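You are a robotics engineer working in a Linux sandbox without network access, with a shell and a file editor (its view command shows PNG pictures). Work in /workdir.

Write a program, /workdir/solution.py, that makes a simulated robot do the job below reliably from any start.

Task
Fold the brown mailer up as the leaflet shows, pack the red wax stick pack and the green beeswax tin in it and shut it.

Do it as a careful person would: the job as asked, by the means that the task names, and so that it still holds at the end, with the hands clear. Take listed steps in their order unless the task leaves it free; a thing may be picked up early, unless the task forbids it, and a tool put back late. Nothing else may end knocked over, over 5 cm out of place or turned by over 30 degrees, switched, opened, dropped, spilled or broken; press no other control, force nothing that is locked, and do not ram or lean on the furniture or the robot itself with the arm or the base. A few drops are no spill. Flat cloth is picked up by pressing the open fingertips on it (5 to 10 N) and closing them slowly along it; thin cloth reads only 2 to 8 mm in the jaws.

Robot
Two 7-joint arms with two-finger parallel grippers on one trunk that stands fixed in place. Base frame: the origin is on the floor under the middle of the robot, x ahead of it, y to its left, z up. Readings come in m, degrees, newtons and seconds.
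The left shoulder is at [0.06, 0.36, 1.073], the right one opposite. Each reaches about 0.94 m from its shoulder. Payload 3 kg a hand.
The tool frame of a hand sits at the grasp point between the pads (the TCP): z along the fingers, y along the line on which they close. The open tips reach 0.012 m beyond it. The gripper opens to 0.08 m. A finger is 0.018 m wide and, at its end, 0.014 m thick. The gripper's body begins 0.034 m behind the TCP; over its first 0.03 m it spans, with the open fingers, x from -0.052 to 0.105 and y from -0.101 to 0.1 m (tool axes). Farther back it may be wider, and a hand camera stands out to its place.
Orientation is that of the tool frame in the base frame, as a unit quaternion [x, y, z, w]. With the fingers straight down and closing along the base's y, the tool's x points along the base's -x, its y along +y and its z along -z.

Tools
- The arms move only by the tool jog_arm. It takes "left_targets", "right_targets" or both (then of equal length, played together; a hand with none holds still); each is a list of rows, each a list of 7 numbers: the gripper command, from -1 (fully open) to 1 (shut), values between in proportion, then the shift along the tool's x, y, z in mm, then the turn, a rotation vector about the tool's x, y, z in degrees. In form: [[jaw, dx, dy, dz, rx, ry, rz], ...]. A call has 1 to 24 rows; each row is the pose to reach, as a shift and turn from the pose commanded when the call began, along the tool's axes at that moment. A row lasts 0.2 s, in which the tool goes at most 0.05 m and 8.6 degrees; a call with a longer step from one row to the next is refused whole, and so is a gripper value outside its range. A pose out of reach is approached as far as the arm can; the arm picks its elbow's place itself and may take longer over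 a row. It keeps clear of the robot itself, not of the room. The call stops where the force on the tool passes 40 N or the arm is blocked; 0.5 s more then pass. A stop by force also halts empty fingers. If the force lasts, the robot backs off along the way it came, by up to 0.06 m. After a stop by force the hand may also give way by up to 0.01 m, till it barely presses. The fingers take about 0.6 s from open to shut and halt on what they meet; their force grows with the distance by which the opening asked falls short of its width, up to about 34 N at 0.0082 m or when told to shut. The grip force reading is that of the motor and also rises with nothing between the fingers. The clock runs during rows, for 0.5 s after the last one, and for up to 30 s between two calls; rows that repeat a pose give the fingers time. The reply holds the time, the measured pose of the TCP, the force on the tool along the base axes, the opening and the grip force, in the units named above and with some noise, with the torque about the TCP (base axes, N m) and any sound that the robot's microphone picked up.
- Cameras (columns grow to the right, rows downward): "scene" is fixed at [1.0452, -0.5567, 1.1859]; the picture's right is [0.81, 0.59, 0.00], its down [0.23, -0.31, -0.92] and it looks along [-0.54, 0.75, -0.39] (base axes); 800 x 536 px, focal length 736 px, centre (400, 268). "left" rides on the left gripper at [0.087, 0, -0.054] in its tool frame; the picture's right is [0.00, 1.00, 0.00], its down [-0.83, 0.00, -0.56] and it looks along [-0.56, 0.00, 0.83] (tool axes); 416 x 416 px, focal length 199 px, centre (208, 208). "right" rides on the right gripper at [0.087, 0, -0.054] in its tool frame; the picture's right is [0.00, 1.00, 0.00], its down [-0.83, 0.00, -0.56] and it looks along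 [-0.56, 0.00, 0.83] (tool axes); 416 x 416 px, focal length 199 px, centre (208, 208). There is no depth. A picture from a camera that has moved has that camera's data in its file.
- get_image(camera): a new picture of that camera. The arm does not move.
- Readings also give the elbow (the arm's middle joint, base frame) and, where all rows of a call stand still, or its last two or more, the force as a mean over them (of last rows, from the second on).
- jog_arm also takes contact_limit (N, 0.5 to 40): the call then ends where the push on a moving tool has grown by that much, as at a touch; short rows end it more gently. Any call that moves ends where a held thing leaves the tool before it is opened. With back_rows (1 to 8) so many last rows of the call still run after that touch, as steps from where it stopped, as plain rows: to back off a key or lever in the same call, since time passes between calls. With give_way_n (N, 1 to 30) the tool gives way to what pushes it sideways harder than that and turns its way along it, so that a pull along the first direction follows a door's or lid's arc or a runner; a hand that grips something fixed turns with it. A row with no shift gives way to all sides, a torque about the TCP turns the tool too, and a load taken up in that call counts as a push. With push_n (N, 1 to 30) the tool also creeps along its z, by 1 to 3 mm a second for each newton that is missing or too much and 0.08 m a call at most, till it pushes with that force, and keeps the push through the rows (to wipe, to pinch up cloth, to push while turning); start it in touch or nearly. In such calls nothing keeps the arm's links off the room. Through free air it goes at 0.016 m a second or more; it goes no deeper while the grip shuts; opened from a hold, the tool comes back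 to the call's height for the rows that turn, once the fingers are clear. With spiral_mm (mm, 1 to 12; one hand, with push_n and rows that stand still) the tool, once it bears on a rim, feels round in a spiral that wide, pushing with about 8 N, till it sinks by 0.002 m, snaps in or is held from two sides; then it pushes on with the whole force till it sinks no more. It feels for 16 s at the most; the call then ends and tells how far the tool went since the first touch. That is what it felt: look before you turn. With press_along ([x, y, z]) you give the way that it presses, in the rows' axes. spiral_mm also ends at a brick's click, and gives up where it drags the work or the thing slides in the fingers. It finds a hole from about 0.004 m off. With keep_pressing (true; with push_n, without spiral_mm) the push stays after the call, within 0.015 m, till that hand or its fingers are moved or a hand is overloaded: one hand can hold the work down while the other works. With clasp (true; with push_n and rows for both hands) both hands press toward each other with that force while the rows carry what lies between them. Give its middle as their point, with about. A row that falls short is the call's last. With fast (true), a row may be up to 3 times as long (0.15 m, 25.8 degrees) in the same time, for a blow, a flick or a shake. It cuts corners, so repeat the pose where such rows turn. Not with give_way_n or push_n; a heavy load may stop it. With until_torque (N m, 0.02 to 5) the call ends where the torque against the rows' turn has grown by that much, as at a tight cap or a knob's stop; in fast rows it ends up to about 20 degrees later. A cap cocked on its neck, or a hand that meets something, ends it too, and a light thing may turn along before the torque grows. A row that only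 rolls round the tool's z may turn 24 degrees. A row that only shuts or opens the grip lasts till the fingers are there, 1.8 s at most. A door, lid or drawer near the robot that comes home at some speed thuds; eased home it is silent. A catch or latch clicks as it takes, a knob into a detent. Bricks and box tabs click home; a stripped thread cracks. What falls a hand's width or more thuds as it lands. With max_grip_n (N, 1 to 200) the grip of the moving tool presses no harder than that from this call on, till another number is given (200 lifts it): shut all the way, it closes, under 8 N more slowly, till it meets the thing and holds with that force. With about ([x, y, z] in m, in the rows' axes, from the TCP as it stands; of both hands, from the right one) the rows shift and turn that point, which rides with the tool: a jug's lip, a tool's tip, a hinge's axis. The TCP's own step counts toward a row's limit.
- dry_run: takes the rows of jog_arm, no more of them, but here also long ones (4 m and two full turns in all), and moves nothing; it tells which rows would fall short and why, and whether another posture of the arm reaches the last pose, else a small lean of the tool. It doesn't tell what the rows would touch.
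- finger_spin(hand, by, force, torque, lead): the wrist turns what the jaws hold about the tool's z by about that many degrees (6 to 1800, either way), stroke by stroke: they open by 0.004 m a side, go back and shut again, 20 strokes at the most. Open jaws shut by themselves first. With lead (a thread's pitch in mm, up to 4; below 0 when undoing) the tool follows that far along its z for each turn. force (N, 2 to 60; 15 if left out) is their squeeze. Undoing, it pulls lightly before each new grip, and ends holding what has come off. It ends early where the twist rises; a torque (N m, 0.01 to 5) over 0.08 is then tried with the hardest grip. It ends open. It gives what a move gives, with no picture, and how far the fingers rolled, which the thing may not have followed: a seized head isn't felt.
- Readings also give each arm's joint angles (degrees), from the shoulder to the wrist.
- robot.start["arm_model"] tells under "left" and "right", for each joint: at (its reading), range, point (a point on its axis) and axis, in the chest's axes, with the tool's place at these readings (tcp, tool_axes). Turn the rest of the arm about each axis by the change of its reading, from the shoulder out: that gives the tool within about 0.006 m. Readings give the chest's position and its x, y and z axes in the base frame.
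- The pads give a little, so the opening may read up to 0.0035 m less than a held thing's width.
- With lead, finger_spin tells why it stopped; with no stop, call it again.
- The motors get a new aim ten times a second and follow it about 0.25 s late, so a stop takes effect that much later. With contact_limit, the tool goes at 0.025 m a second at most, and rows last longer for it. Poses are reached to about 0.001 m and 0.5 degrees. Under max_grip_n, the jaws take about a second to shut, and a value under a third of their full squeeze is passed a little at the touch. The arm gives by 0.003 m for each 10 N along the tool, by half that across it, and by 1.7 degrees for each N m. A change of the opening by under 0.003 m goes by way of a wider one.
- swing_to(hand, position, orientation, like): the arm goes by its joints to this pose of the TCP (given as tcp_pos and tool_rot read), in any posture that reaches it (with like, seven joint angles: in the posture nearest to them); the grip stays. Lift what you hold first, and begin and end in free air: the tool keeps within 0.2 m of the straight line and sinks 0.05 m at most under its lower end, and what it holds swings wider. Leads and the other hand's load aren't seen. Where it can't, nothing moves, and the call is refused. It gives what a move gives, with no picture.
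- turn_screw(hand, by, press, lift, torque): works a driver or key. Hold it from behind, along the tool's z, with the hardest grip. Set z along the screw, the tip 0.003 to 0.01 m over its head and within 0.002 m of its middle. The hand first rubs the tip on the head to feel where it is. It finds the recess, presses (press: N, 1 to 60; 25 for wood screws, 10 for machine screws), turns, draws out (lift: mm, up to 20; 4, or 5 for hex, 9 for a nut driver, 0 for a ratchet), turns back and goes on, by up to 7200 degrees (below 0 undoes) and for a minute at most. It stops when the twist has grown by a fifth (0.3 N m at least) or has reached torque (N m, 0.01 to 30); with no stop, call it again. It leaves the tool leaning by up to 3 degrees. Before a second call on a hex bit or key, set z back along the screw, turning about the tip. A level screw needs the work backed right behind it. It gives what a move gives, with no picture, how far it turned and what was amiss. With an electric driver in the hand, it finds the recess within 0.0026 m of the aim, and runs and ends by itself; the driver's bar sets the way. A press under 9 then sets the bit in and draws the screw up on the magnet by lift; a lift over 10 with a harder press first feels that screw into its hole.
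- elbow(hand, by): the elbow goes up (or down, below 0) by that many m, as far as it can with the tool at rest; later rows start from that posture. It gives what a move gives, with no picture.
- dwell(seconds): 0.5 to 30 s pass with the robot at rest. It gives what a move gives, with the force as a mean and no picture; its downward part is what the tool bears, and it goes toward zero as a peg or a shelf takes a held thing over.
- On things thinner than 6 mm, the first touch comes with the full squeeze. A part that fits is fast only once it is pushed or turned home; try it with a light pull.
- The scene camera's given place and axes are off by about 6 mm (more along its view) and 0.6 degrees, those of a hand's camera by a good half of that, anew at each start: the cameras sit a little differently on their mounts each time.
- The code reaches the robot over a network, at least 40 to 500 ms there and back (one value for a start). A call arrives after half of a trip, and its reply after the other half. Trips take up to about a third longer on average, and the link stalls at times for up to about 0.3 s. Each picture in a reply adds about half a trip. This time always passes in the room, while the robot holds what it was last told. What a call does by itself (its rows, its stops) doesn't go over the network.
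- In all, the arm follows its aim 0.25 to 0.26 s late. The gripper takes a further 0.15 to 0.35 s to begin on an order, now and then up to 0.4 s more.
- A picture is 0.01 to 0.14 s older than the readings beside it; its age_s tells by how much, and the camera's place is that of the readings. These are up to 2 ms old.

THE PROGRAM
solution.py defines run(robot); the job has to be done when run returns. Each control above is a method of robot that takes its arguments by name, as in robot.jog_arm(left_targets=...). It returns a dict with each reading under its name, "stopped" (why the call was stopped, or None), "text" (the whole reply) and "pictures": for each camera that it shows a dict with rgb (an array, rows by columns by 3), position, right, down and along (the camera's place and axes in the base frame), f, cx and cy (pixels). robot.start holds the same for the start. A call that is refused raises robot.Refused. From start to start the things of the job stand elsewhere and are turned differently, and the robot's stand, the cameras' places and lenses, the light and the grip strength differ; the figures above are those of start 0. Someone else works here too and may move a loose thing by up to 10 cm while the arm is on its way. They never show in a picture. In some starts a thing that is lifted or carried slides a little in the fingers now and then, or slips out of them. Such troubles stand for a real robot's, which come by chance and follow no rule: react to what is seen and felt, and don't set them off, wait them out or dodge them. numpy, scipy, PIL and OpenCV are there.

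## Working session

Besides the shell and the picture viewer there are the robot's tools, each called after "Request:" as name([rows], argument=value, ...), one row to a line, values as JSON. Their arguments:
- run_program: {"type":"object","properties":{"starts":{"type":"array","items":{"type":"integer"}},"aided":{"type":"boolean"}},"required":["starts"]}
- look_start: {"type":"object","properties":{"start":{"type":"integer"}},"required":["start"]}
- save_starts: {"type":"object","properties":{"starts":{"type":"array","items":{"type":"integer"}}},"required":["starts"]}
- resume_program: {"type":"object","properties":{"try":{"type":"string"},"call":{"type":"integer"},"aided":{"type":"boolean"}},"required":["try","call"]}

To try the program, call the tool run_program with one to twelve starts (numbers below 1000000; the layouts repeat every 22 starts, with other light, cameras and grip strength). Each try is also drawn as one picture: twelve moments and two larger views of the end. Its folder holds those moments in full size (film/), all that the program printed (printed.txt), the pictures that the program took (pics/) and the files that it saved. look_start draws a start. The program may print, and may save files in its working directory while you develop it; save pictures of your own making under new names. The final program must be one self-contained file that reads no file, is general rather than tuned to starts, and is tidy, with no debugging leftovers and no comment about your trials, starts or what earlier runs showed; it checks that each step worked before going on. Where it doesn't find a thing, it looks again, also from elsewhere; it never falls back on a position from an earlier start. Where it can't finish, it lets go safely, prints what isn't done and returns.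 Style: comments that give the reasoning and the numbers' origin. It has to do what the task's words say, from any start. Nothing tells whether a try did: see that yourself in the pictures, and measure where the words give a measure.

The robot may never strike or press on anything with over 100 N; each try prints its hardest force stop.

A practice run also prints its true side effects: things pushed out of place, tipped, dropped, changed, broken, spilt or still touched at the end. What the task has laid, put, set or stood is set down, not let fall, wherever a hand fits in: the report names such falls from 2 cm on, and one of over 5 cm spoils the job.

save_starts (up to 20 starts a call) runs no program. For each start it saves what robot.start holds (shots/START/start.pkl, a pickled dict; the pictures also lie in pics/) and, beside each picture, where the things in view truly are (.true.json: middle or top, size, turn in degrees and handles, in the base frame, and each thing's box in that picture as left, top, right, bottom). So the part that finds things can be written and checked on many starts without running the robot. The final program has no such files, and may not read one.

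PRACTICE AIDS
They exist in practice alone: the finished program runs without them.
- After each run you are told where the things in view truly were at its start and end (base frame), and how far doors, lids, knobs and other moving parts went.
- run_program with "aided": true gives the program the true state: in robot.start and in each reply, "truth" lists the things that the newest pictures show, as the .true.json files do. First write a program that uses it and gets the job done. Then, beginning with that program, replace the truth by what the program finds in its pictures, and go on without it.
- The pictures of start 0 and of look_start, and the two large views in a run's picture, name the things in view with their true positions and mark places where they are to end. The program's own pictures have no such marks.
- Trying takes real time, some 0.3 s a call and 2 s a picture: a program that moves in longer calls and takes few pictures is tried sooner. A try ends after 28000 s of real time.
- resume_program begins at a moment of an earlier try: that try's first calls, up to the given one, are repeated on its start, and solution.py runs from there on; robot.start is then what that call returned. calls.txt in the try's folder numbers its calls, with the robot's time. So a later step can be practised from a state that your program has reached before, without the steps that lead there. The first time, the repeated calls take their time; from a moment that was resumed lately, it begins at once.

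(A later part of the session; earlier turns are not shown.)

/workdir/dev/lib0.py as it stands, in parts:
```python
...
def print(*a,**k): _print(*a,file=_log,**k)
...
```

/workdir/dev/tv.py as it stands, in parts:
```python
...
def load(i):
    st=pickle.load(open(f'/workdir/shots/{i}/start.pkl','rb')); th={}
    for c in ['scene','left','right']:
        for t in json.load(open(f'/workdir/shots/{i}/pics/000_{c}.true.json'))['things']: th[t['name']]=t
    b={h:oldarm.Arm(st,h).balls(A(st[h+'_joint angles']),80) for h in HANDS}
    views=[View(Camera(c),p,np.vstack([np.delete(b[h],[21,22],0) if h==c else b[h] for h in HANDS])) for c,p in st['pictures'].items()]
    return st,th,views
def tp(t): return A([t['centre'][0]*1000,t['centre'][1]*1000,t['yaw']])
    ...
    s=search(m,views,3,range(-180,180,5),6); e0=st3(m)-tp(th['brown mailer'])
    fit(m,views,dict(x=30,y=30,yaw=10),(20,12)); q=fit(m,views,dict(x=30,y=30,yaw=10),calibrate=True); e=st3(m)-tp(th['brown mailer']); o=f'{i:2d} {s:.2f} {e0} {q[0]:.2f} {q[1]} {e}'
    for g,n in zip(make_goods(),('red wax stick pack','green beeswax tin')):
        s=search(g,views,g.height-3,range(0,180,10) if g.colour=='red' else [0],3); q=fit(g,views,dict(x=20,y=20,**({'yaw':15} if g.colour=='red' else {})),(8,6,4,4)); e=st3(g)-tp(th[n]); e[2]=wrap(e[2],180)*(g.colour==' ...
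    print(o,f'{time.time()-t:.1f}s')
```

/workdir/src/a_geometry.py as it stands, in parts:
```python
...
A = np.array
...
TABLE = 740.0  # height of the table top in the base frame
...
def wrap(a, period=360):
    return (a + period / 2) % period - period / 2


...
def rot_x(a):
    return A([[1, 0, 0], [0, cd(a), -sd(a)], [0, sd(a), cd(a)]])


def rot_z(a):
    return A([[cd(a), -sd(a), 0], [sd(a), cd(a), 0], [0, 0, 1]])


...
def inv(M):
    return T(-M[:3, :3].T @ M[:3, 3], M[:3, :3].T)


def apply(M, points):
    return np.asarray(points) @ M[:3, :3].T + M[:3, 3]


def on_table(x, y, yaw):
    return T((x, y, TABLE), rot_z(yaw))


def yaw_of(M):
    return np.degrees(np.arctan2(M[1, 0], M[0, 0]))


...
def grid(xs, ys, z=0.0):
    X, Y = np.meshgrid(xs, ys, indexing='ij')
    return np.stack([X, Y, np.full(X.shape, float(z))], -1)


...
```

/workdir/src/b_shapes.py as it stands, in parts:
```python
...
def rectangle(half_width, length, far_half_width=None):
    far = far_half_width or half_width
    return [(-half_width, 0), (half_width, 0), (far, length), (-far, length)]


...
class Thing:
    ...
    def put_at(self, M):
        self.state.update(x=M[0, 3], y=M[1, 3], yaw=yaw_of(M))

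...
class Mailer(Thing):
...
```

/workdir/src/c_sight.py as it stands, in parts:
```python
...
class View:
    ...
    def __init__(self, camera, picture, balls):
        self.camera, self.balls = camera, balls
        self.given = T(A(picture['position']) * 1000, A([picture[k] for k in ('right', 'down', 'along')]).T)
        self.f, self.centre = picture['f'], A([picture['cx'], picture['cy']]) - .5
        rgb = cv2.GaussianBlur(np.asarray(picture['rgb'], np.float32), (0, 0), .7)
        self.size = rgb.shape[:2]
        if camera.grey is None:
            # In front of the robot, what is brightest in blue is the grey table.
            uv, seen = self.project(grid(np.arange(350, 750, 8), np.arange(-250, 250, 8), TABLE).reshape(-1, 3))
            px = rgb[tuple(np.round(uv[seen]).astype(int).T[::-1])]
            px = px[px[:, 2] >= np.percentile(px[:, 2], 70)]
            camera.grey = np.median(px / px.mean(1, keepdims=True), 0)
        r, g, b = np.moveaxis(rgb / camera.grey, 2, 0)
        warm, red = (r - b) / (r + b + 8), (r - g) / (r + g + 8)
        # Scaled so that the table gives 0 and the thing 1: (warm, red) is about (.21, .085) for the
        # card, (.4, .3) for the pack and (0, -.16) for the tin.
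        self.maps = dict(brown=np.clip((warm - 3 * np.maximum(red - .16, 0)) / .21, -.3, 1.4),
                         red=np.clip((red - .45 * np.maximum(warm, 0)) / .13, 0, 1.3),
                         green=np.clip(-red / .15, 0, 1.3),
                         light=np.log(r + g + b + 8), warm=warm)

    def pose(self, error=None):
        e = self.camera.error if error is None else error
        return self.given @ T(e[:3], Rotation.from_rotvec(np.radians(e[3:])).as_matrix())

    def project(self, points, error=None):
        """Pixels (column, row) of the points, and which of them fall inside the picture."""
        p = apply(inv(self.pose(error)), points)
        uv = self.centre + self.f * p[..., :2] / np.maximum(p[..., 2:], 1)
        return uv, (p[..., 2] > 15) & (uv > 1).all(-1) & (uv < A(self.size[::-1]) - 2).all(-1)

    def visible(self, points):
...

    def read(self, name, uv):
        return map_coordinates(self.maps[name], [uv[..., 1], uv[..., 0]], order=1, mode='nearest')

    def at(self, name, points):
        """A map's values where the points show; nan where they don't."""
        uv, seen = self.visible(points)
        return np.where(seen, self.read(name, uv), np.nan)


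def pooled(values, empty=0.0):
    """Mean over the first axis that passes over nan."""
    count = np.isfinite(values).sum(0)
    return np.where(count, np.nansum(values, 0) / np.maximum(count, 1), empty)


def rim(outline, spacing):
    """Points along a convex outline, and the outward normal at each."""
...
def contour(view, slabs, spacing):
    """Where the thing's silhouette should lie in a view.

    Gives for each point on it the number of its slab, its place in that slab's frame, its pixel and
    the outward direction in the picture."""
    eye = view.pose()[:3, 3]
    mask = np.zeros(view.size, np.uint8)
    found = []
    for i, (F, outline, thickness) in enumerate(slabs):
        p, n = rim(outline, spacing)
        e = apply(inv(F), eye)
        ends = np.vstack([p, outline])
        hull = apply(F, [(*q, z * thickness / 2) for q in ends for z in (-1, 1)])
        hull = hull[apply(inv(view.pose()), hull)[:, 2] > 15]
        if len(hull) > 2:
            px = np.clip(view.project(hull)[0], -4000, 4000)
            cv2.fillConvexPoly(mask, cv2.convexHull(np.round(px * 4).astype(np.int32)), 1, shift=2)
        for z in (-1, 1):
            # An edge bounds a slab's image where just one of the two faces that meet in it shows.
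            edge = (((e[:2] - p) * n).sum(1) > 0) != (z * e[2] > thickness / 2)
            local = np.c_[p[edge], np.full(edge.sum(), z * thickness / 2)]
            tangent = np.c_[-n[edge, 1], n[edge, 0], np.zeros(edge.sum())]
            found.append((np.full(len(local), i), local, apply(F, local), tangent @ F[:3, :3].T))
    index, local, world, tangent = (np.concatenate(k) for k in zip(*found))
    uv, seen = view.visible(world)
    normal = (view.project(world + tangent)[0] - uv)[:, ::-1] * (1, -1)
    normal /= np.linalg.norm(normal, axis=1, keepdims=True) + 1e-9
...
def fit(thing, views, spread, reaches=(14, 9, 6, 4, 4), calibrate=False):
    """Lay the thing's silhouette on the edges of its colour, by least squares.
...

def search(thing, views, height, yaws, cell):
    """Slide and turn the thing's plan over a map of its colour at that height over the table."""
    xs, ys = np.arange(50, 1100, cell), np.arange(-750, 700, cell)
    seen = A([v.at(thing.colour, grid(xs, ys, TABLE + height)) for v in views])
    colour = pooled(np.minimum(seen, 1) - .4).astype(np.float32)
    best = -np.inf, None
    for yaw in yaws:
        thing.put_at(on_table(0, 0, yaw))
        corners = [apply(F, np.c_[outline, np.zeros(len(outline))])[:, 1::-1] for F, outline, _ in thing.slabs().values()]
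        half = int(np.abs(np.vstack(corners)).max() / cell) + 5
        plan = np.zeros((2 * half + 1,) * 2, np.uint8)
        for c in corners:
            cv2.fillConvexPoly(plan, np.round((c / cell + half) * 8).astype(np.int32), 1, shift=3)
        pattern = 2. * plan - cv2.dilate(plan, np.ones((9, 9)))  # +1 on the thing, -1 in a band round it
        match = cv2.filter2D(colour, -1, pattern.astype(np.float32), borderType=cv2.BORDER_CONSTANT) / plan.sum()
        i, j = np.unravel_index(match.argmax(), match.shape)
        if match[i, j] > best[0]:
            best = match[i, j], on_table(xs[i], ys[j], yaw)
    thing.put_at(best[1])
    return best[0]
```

```bash
cd /workdir/dev; cat > t7.py <<'E'
from tv import *
rows=[]
for i in (1,9,16,20):
    st,th,views=load(i); l=th['mailer leaflet']; L=on_table(*tp(l))@T((0,-65,0),rot_x(73))
    P=apply(L,grid(np.arange(-240,240,1.5),np.arange(340,-30,-1.5)).transpose(1,0,2)); ims=[]
    for v in views:
        uv,seen=v.visible(P); im=cv2.remap(st['pictures'][v.camera.name]['rgb'][...,::-1].copy(),uv[...,0].astype('f4'),uv[...,1].astype('f4'),cv2.INTER_LINEAR); im[~seen]//=3; ims.append(im)
    rows.append(np.hstack(ims))
cv2.imwrite('/workdir/pics/v.png',np.vstack(rows))
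E
python3 t7.py
```

```text
Traceback (most recent call last):
  File "/workdir/dev/t7.py", line 4, in <module>
    st,th,views=load(i); l=th['mailer leaflet']; L=on_table(*tp(l))@T((0,-65,0),rot_x(73))
                           ~~^^^^^^^^^^^^^^^^^^
KeyError: 'mailer leaflet'
```

View /workdir/pics/v.png

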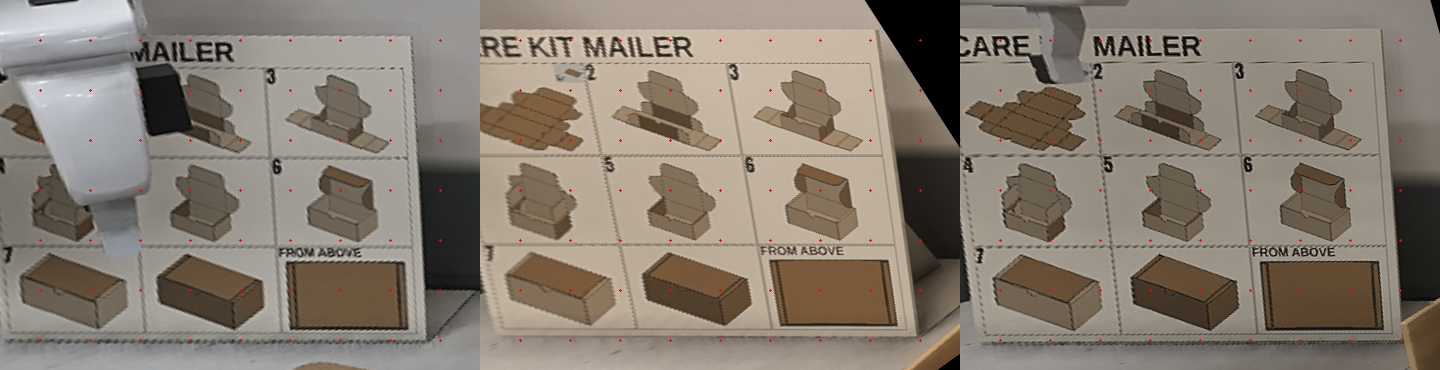

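```bash
cd /workdir/src; python3 - <<'E'
s=open('c_sight.py').read()
i=s.index('def search(')
s=s[:i]+'''def search(views, colour, points, weights, yaws, cell):
    """Slide and turn a pattern over the table: (how well it fits the colour at best, the pose).

    The pattern is a set of points that should show the colour (weight > 0) or not (weight < 0)."""
    xs, ys = np.arange(0, 1200, cell), np.arange(-800, 800, cell)
    levels = {z: pooled(np.minimum([v.at(colour, grid(xs, ys, TABLE + z)) for v in views], 1) - .4).astype(np.float32)
              for z in set(points[:, 2])}
    half = int(np.linalg.norm(points[:, :2], axis=1).max() / cell) + 1
    best = -np.inf, None
    for yaw in yaws:
        cells = np.round(points @ rot_z(yaw).T / cell).astype(int)[:, :2] + half
        match = 0
        for z, plan in levels.items():
            kernel, level = np.zeros((2 * half + 1,) * 2, np.float32), points[:, 2] == z
            np.add.at(kernel, tuple(cells[level].T), weights[level])
            match = match + cv2.filter2D(plan, -1, kernel, borderType=cv2.BORDER_CONSTANT)
        i, j = np.unravel_index(match.argmax(), match.shape)
        if match[i, j] > best[0]:
            best = match[i, j], on_table(xs[i], ys[j], yaw)
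    return best[0] / weights[weights > 0].sum(), best[1]


def pattern_of(thing, spacing, band):
    """The plan of a flat thing as a pattern: +1 on it, -1 in a band round it."""
    slabs = [(inv(thing.pose) @ F, outline, thickness) for F, outline, thickness in thing.slabs().values()]
    corners = [apply(F, np.c_[outline, np.zeros(len(outline))])[:, 1::-1] for F, outline, _ in slabs]
    half = int((np.abs(np.vstack(corners)).max() + band) / spacing) + 1
    plan = np.zeros((2 * half + 1,) * 2, np.uint8)
    for c in corners:
        cv2.fillConvexPoly(plan, np.round((c / spacing + half) * 8).astype(np.int32), 1, shift=3)
    weights = 2. * plan - cv2.dilate(plan, np.ones((2 * round(band / spacing) + 1,) * 2))
    steps = np.arange(-half, half + 1) * spacing
    return grid(steps, steps, .8 * slabs[0][2])[weights != 0], weights[weights != 0]


def find_leaflet(views):
    """The pose of the leaflet's foot. Its board shows three rows of three brown drawings."""
    board = grid(np.arange(-204, 205, 6), np.arange(0, 271, 15)).reshape(-1, 3)
    dx, dy = wrap(board[:, 0], 137), wrap(board[:, 1] - 45, 90)
    drawn = np.hypot(dx / np.where(board[:, 1] < 90, 50, 34), dy / 32) < 1
    return search(views, 'brown', board @ rot_x(LEAFLET_SLOPE).T, np.where(drawn, 1., -.5), range(-190, 11, 3), 6)


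def find_table(views, yaw):
    """The pose of the middle of the table top, which is turned about as the leaflet on it is."""
    points = grid(*(np.arange(-h - 55, h + 56, 10) for h in TABLE_HALF)).reshape(-1, 3)
    out = (np.abs(points[:, :2]) - TABLE_HALF).max(1)
    weights = np.where(out > 0, -1., np.where(out > -60, 1., .3))
    return search(views, 'table', points, weights, yaw + np.arange(-16, 17, 2), 10)
'''
s=s.replace("""                         light=np.log(r + g + b + 8), warm=warm)
""","""                         light=np.log(r + g + b + 8), warm=warm)
        near = self.at('light', grid(np.arange(400, 700, 8), np.arange(-200, 200, 8), TABLE))
        dim = np.nanpercentile(near, 70) - self.maps['light'] if np.isfinite(near).any() else 1
        self.maps['table'] = np.clip(1.3 - np.abs(dim) / .4 - np.abs(warm) / .25, 0, 1)
""")
open('c_sight.py','w').write(s)
s=open('b_shapes.py').read()
s=s.replace("EAR = [","TABLE_HALF = A([305, 285])\nLEAFLET_SLOPE = 73\nEAR = [")
open('b_shapes.py','w').write(s)
E
cd ../dev; cat > t7.py <<'E'
from tv import *
ims=[]
for i in range(22):
    st,th,views=load(i); l=th.get('mailer leaflet'); t=time.time()
    s,L=find_leaflet(views); s2,Tb=find_table(views,yaw_of(L)); o=f'{i:2d} {s:.2f}'
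    if l: D=inv(on_table(*tp(l)))@L; o+=f' {D[:2,3]} {yaw_of(D):.0f}'
    D=inv(Tb)@L; print(o,f'| table {s2:.2f} {Tb[:2,3]} {yaw_of(Tb):.0f} leaf {D[:2,3]} {yaw_of(D):.0f}',f'{time.time()-t:.1f}s')
    P=apply(Tb,grid(np.arange(-420,420,3),np.arange(380,-400,-3)).transpose(1,0,2)); st_=[]
    for v in views:
        uv,seen=v.visible(P); im=cv2.remap(st['pictures'][v.camera.name]['rgb'][...,::-1].copy(),uv[...,0].astype('f4'),uv[...,1].astype('f4'),cv2.INTER_LINEAR).astype(float); im[~seen]=np.nan; st_.append(im)
    im=pooled(A(st_)).astype(np.uint8).copy(); px=lambda p:(int((p[0]+420)/3),int((380-p[1])/3))
    cv2.rectangle(im,px((-305,-285)),px((305,285)),(0,0,255)); cv2.line(im,*[px(apply(D,(x,0,0))) for x in (-210,210)],(0,255,0)); cv2.putText(im,str(i),(2,16),0,.6,(0,255,255),2); ims.append(im)
ims+=[ims[0]*0]*2
cv2.imwrite('/workdir/pics/v.png',np.vstack([np.hstack(ims[i:i+6]) for i in range(0,24,6)]))
E
python3 t7.py
```

```text
 0 0.42 [ -9.5 -69. ] 0 | table 0.19 [670. 100.] -45 leaf [-32.5 145.7] 2 9.4s
 1 0.43 | table 0.29 [ 690. -160.] -91 leaf [ 13.1 168.3] 0 8.2s
 2 0.42 [ -4.3 -61.4] 0 | table 0.16 [630.  60.] -47 leaf [-63.8 166.2] 4 9.1s
 3 0.35 | table 0.23 [670. 170.] -44 leaf [105.3 196.2] -2 8.7s
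 4 0.40 | table 0.23 [690. 130.] -44 leaf [113.4 176.2] -2 9.0s
 5 0.38 [ -2.2 -69.3] -1 | table 0.17 [670.  20.] -45 leaf [-25.5 155.6] 2 8.7s
 6 0.41 [ -5.4 -62. ] -0 | table 0.17 [ 780. -490.] -52 leaf [-577.5  375.1] 12 7.3s
 7 0.35 [ -6.7 -65.5] -2 | table 0.23 [570.  80.] -43 leaf [-16.2 184.5] 0 8.8s
 8 0.38 [ 18.9 -53.8] 1 | table 0.23 [700.  50.] -46 leaf [ 47.7 181.9] 6 8.4s
 9 0.38 | table 0.29 [670.  30.] -48 leaf [ -4.3 216.4] 2 8.2s
10 0.39 | table 0.18 [ 800. -440.] -46 leaf [-480.   435.8] 0 8.4s
11 0.39 [  2.1 -60. ] -1 | table 0.25 [600. -70.] -90 leaf [ 28. 156.] -4 8.2s
12 0.28 | table 0.25 [660.  40.] -44 leaf [ 53.7 160.3] -2 9.5s
13 0.37 [ -3.9 -52.9] 1 | table 0.22 [480. -60.] -88 leaf [ 83.8 279.2] 0 8.7s
14 0.40 | table 0.20 [ 870. -100.] -6 leaf [-539.8 -489.1] 14 8.9s
15 0.43 | table 0.26 [580. -70.] -89 leaf [-34.9 176.6] -2 8.7s
16 0.40 [  2.3 -65. ] 1 | table 0.17 [ 790. -490.] -52 leaf [-571.6  372.9] 6 8.2s
17 0.41 [  1.5 -64.3] 1 | table 0.25 [990.  50.] -62 leaf [-106.8 -119.9] 16 8.3s
18 0.38 [ 14.5 -59.9] -3 | table 0.21 [710.  50.] -47 leaf [-30.1 173. ] -2 7.7s
19 0.40 [ -2.8 -63.6] -1 | table 0.15 [ 670. -630.] -48 leaf [-458.2  609. ] 2 8.2s
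20 0.37 [  8.2 -54.6] -2 | table 0.19 [ 590. -110.] -126 leaf [117.8 246.2] -10 8.0s
21 0.44 [ -5.2 -63.9] 0 | table 0.25 [ 530. -110.] -92 leaf [ 47.8 179.8] 4 7.8s
```

View /workdir/pics/v.png

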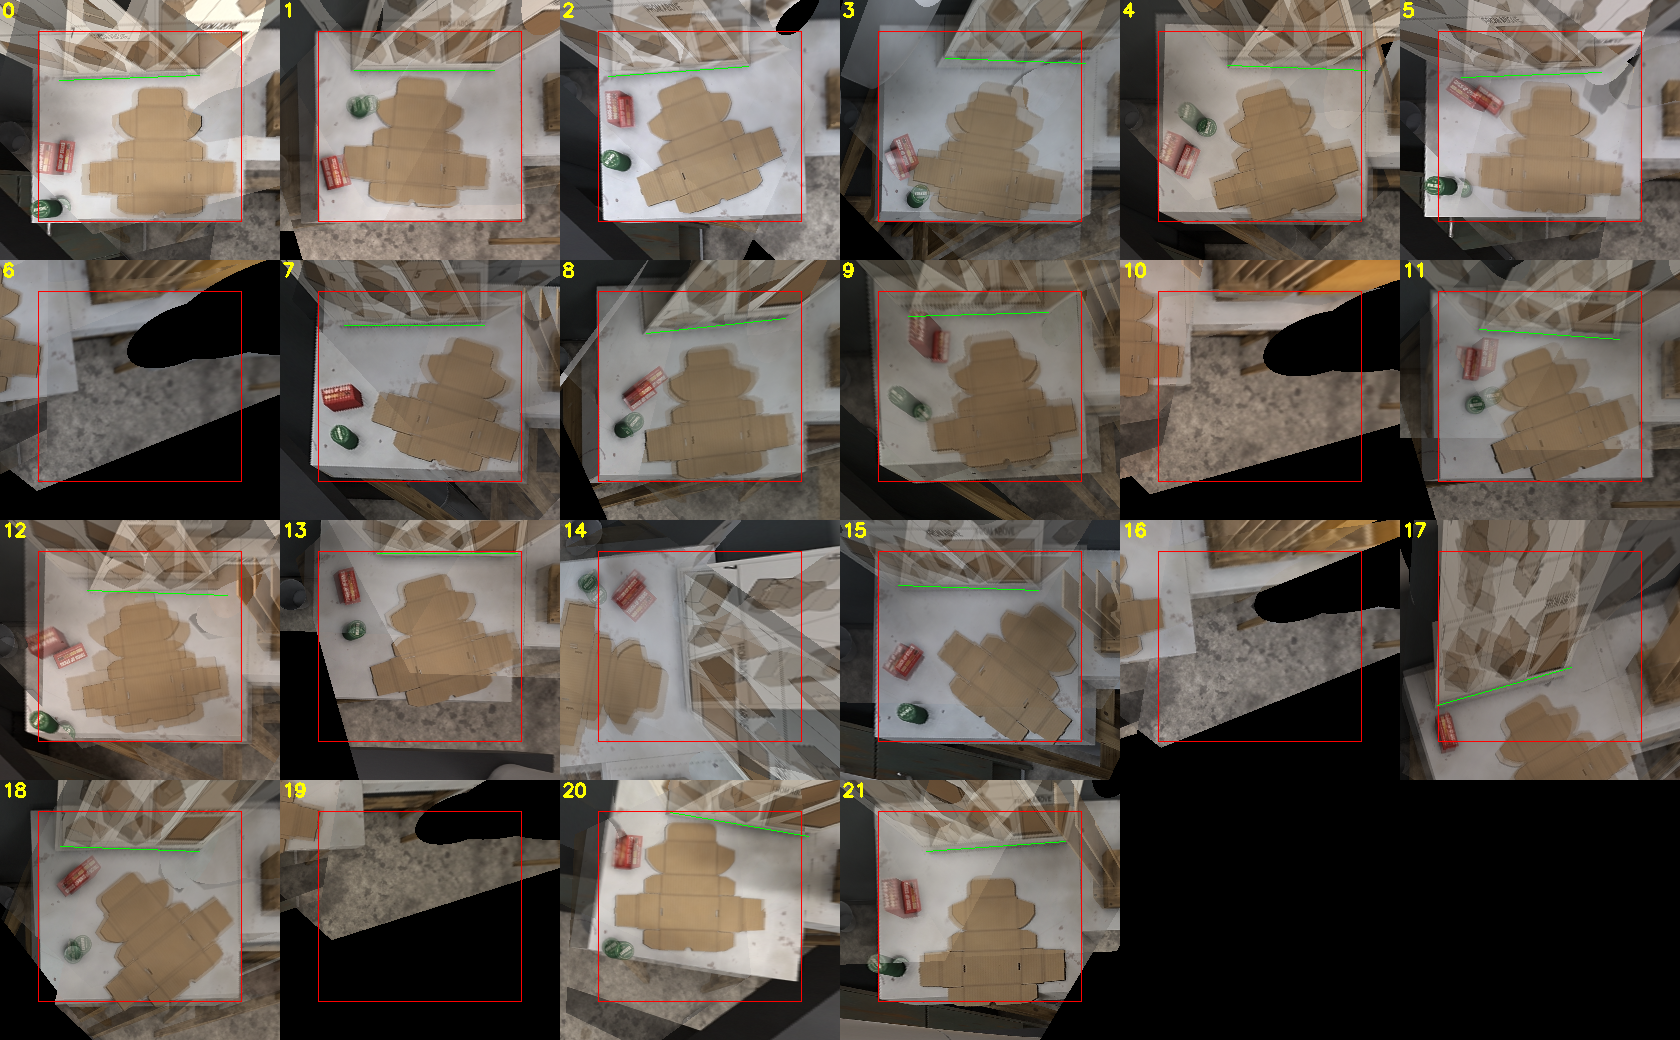

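```bash
cd /workdir/src; python3 - <<'E'
s=open('c_sight.py').read()
s=s.replace('''def search(views, colour, points, weights, yaws, cell):''','''def search(views, colour, points, weights, yaws, cell, around=(600, 0), within=550):''')
s=s.replace('''    xs, ys = np.arange(0, 1200, cell), np.arange(-800, 800, cell)
''','''    half = int(np.linalg.norm(points[:, :2], axis=1).max() / cell) + 1
    xs, ys = (c + cell * np.arange(-half - within // cell, half + within // cell + 1) for c in around)
''')
s=s.replace('''    half = int(np.linalg.norm(points[:, :2], axis=1).max() / cell) + 1
    best = -np.inf, None''','''    best = -np.inf, None''')
s=s.replace('''cv2.filter2D(plan, -1, kernel, borderType=cv2.BORDER_CONSTANT)''','''cv2.matchTemplate(plan, kernel, cv2.TM_CCORR)''')
s=s.replace("on_table(xs[i], ys[j], yaw)","on_table(xs[i + half], ys[j + half], yaw)")
i=s.index('def find_leaflet(')
s=s[:i]+'''def find_leaflet(views):
    """The pose of the leaflet's foot. Its board shows three rows of three brown drawings."""
    board = grid(np.arange(-204, 205, 6), np.arange(0, 271, 15)).reshape(-1, 3)
    dx, dy = wrap(board[:, 0], 137), wrap(board[:, 1] - 45, 90)
    drawn = np.hypot(dx / np.where(board[:, 1] < 90, 50, 34), dy / 32) < 1
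    pattern = board @ rot_x(LEAFLET_SLOPE).T, np.where(drawn, 1., -.5)
    _, M = search(views, 'brown', *pattern, range(-190, 11, 5), 14)
    return search(views, 'brown', *pattern, yaw_of(M) + np.arange(-5, 6), 4, M[:2, 3], 24)


def find_table(views, leaflet, things):
    """The pose of the middle of the table top. The leaflet stands at its back, about square to it."""
    for v in views:
        light = v.maps['light']
        level = np.nanmedian(v.at('light', apply(leaflet, grid(np.arange(-200, 200, 8), np.arange(-300, -20, 8))))
                             [v.at('brown', apply(leaflet, grid(np.arange(-200, 200, 8), np.arange(-300, -20, 8)))) < .3])
        speckle = cv2.medianBlur(np.abs(cv2.GaussianBlur(light, (0, 0), 1) - cv2.GaussianBlur(light, (0, 0), 4)), 5)
        speckle = cv2.GaussianBlur(speckle, (0, 0), 2)
        top = np.clip(1.6 - np.abs(light - level) / .5 - np.abs(v.maps['warm']) / .2 - speckle / .02, 0, 1)
        for thing in things:
            top[cv2.dilate(v.mask(thing.slabs().values()), np.ones((13, 13))) > 0] = 1
        top[v.mask([(leaflet @ T(R=rot_x(LEAFLET_SLOPE)), rectangle(215, 310), 10)]) > 0] = np.nan
        v.maps['table'] = top
    points = grid(*(np.arange(-h - 45, h + 46, 10) for h in TABLE_HALF)).reshape(-1, 3)
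    out = (np.abs(points[:, :2]) - TABLE_HALF).max(1)
    weights = np.where(out > 0, -1., np.where(out > -50, 1., .3))
    return search(views, 'table', points, weights, yaw_of(leaflet) + np.arange(-12, 13, 1.5), 5,
                  apply(leaflet, (0, -165, 0))[:2], 140)
'''
a=s.index("        near = self.at('light'"); b=s.index("    def pose(self, error=None)")
s=s[:a]+"\n"+s[b:]
s=s.replace('''    def read(self, name, uv):''','''    def mask(self, slabs):
        """The pixels that the slabs cover."""
        mask = np.zeros(self.size, np.uint8)
        for F, outline, thickness in slabs:
            hull = apply(F, [(*q, z * thickness / 2) for q in np.vstack([rim(outline, 30)[0], outline]) for z in (-1, 1)])
            hull = hull[apply(inv(self.pose()), hull)[:, 2] > 15]
            if len(hull) > 2:
                px = np.clip(self.project(hull)[0], -4000, 4000)
                cv2.fillConvexPoly(mask, cv2.convexHull(np.round(px * 4).astype(np.int32)), 1, shift=2)
        return mask

    def read(self, name, uv):''')
a=s.index("        ends = np.vstack([p, outline])"); b=s.index("        for z in (-1, 1):\n            # An edge")
s=s[:a]+s[b:]
s=s.replace("    mask = np.zeros(view.size, np.uint8)\n    found","    mask = view.mask(slabs)\n    found")
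open('c_sight.py','w').write(s)
s=open('../dev/t7.py').read()
s=s.replace("    s,L=find_leaflet(views); s2,Tb=find_table(views,yaw_of(L));","""    m=Mailer('m'); m.put_at(search(views,'brown',*pattern_of(m,6,24),range(-180,180,5),6)[1]); fit(m,views,dict(x=30,y=30,yaw=10),(30,20,14,9,6,4,4),calibrate=True)
    s,L=find_leaflet(views); s2,Tb=find_table(views,L,[m]); keep[i]=L,Tb;""").replace("ims=[]","ims=[]; keep={}")
s+="pickle.dump(keep,open('tables.pkl','wb'))\n"
s=s.replace("print(o,f'| table {s2:.2f} {Tb[:2,3]} {yaw_of(Tb):.0f} leaf {D[:2,3]} {yaw_of(D):.0f}',f'{time.time()-t:.1f}s')","print(o,f'| {s2:.2f} {Tb[:2,3].round()} {yaw_of(Tb):.0f} leaf {D[:2,3].round()} {yaw_of(D):.0f}',f'{time.time()-t:.0f}s',(st3(m)-tp(th['brown mailer'])).round())")
open('../dev/t7.py','w').write(s)
E
cd ../dev; python3 t7.py 2>&1 | tr -s ' '
```

```text
 0 0.46 [ -3.6 -63.6] -2 | 0.43 [691. 99.] -46 leaf [-46. 136.] 2 4s [-1. -1. -0.]
 1 0.45 | 0.45 [ 712. -159.] -89 leaf [ 13. 150.] -3 3s [-1. -1. 0.]
 2 0.43 [ 1.4 -61.6] 1 | 0.43 [647. 73.] -45 leaf [-55. 147.] 3 3s [-2. 1. -0.]
 3 0.43 | 0.38 [677. 163.] -44 leaf [ 75. 178.] -1 4s [ 1. 3. -0.]
 4 0.46 | 0.40 [706. 128.] -40 leaf [109. 156.] -6 3s [ 2. -2. 0.]
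 5 0.44 [ -2.1 -66.5] -1 | 0.41 [691. 29.] -46 leaf [-36. 136.] 3 3s [-3. -3. -0.]
 6 0.44 [ -1.3 -63.8] -0 | 0.41 [656. 71.] -46 leaf [-41. 132.] 6 3s [-3. 1. -0.]
 7 0.44 [ -0.9 -63. ] -1 | 0.37 [625. 86.] -48 leaf [-59. 141.] 6 3s [-2. 1. 0.]
 8 0.43 [ 8.6 -60.1] 1 | 0.46 [711. 48.] -46 leaf [ 29. 168.] 6 4s [ 0. -0. -0.]
 9 0.42 | 0.38 [705. 38.] -47 leaf [-17. 186.] -1 4s [2. 0. 0.]
10 0.45 | 0.43 [628. 106.] -47 leaf [ 36. 183.] -1 4s [ 0. -2. -0.]
11 0.43 [ 2.2 -62. ] -2 | 0.43 [610. -59.] -88 leaf [ 46. 143.] -8 4s [-0. -1. -0.]
12 0.44 | 0.38 [696. 28.] -48 leaf [ 11. 144.] 2 4s [-3. 2. -0.]
13 0.39 [ 1.9 -65. ] -0 | 0.40 [600. -63.] -89 leaf [ 80. 149.] -0 3s [-2. -2. 0.]
14 0.44 | 0.42 [ 636. -116.] -96 leaf [-65. 168.] 1 3s [-1. 1. 0.]
15 0.44 | 0.37 [613. -80.] -101 leaf [-75. 133.] 12 3s [-1. -0. -0.]
16 0.44 [ 2.2 -62.2] -1 | 0.43 [651. 67.] -44 leaf [-26. 148.] -4 4s [-1. -1. 0.]
17 0.45 [ 7. -58.5] -1 | 0.43 [744. -47.] -44 leaf [-22. 165.] -4 3s [1. 0. 0.]
18 0.42 [ 6. -60.] -2 | 0.41 [707. 51.] -45 leaf [-30. 175.] -3 3s [-3. -1. 0.]
19 0.45 [ -4.2 -62.2] -1 | 0.41 [682. 25.] -50 leaf [ 12. 163.] 5 3s [-0. 5. -1.]
20 0.37 [ 5.3 -63. ] -2 | 0.29 [ 666. -198.] -134 leaf [ 68. 136.] -2 3s [-2. 2. 0.]
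21 0.46 [ -1.1 -60. ] -1 | 0.39 [ 517. -101.] -90 leaf [ 65. 196.] 2 3s [2. 1. 0.]
```

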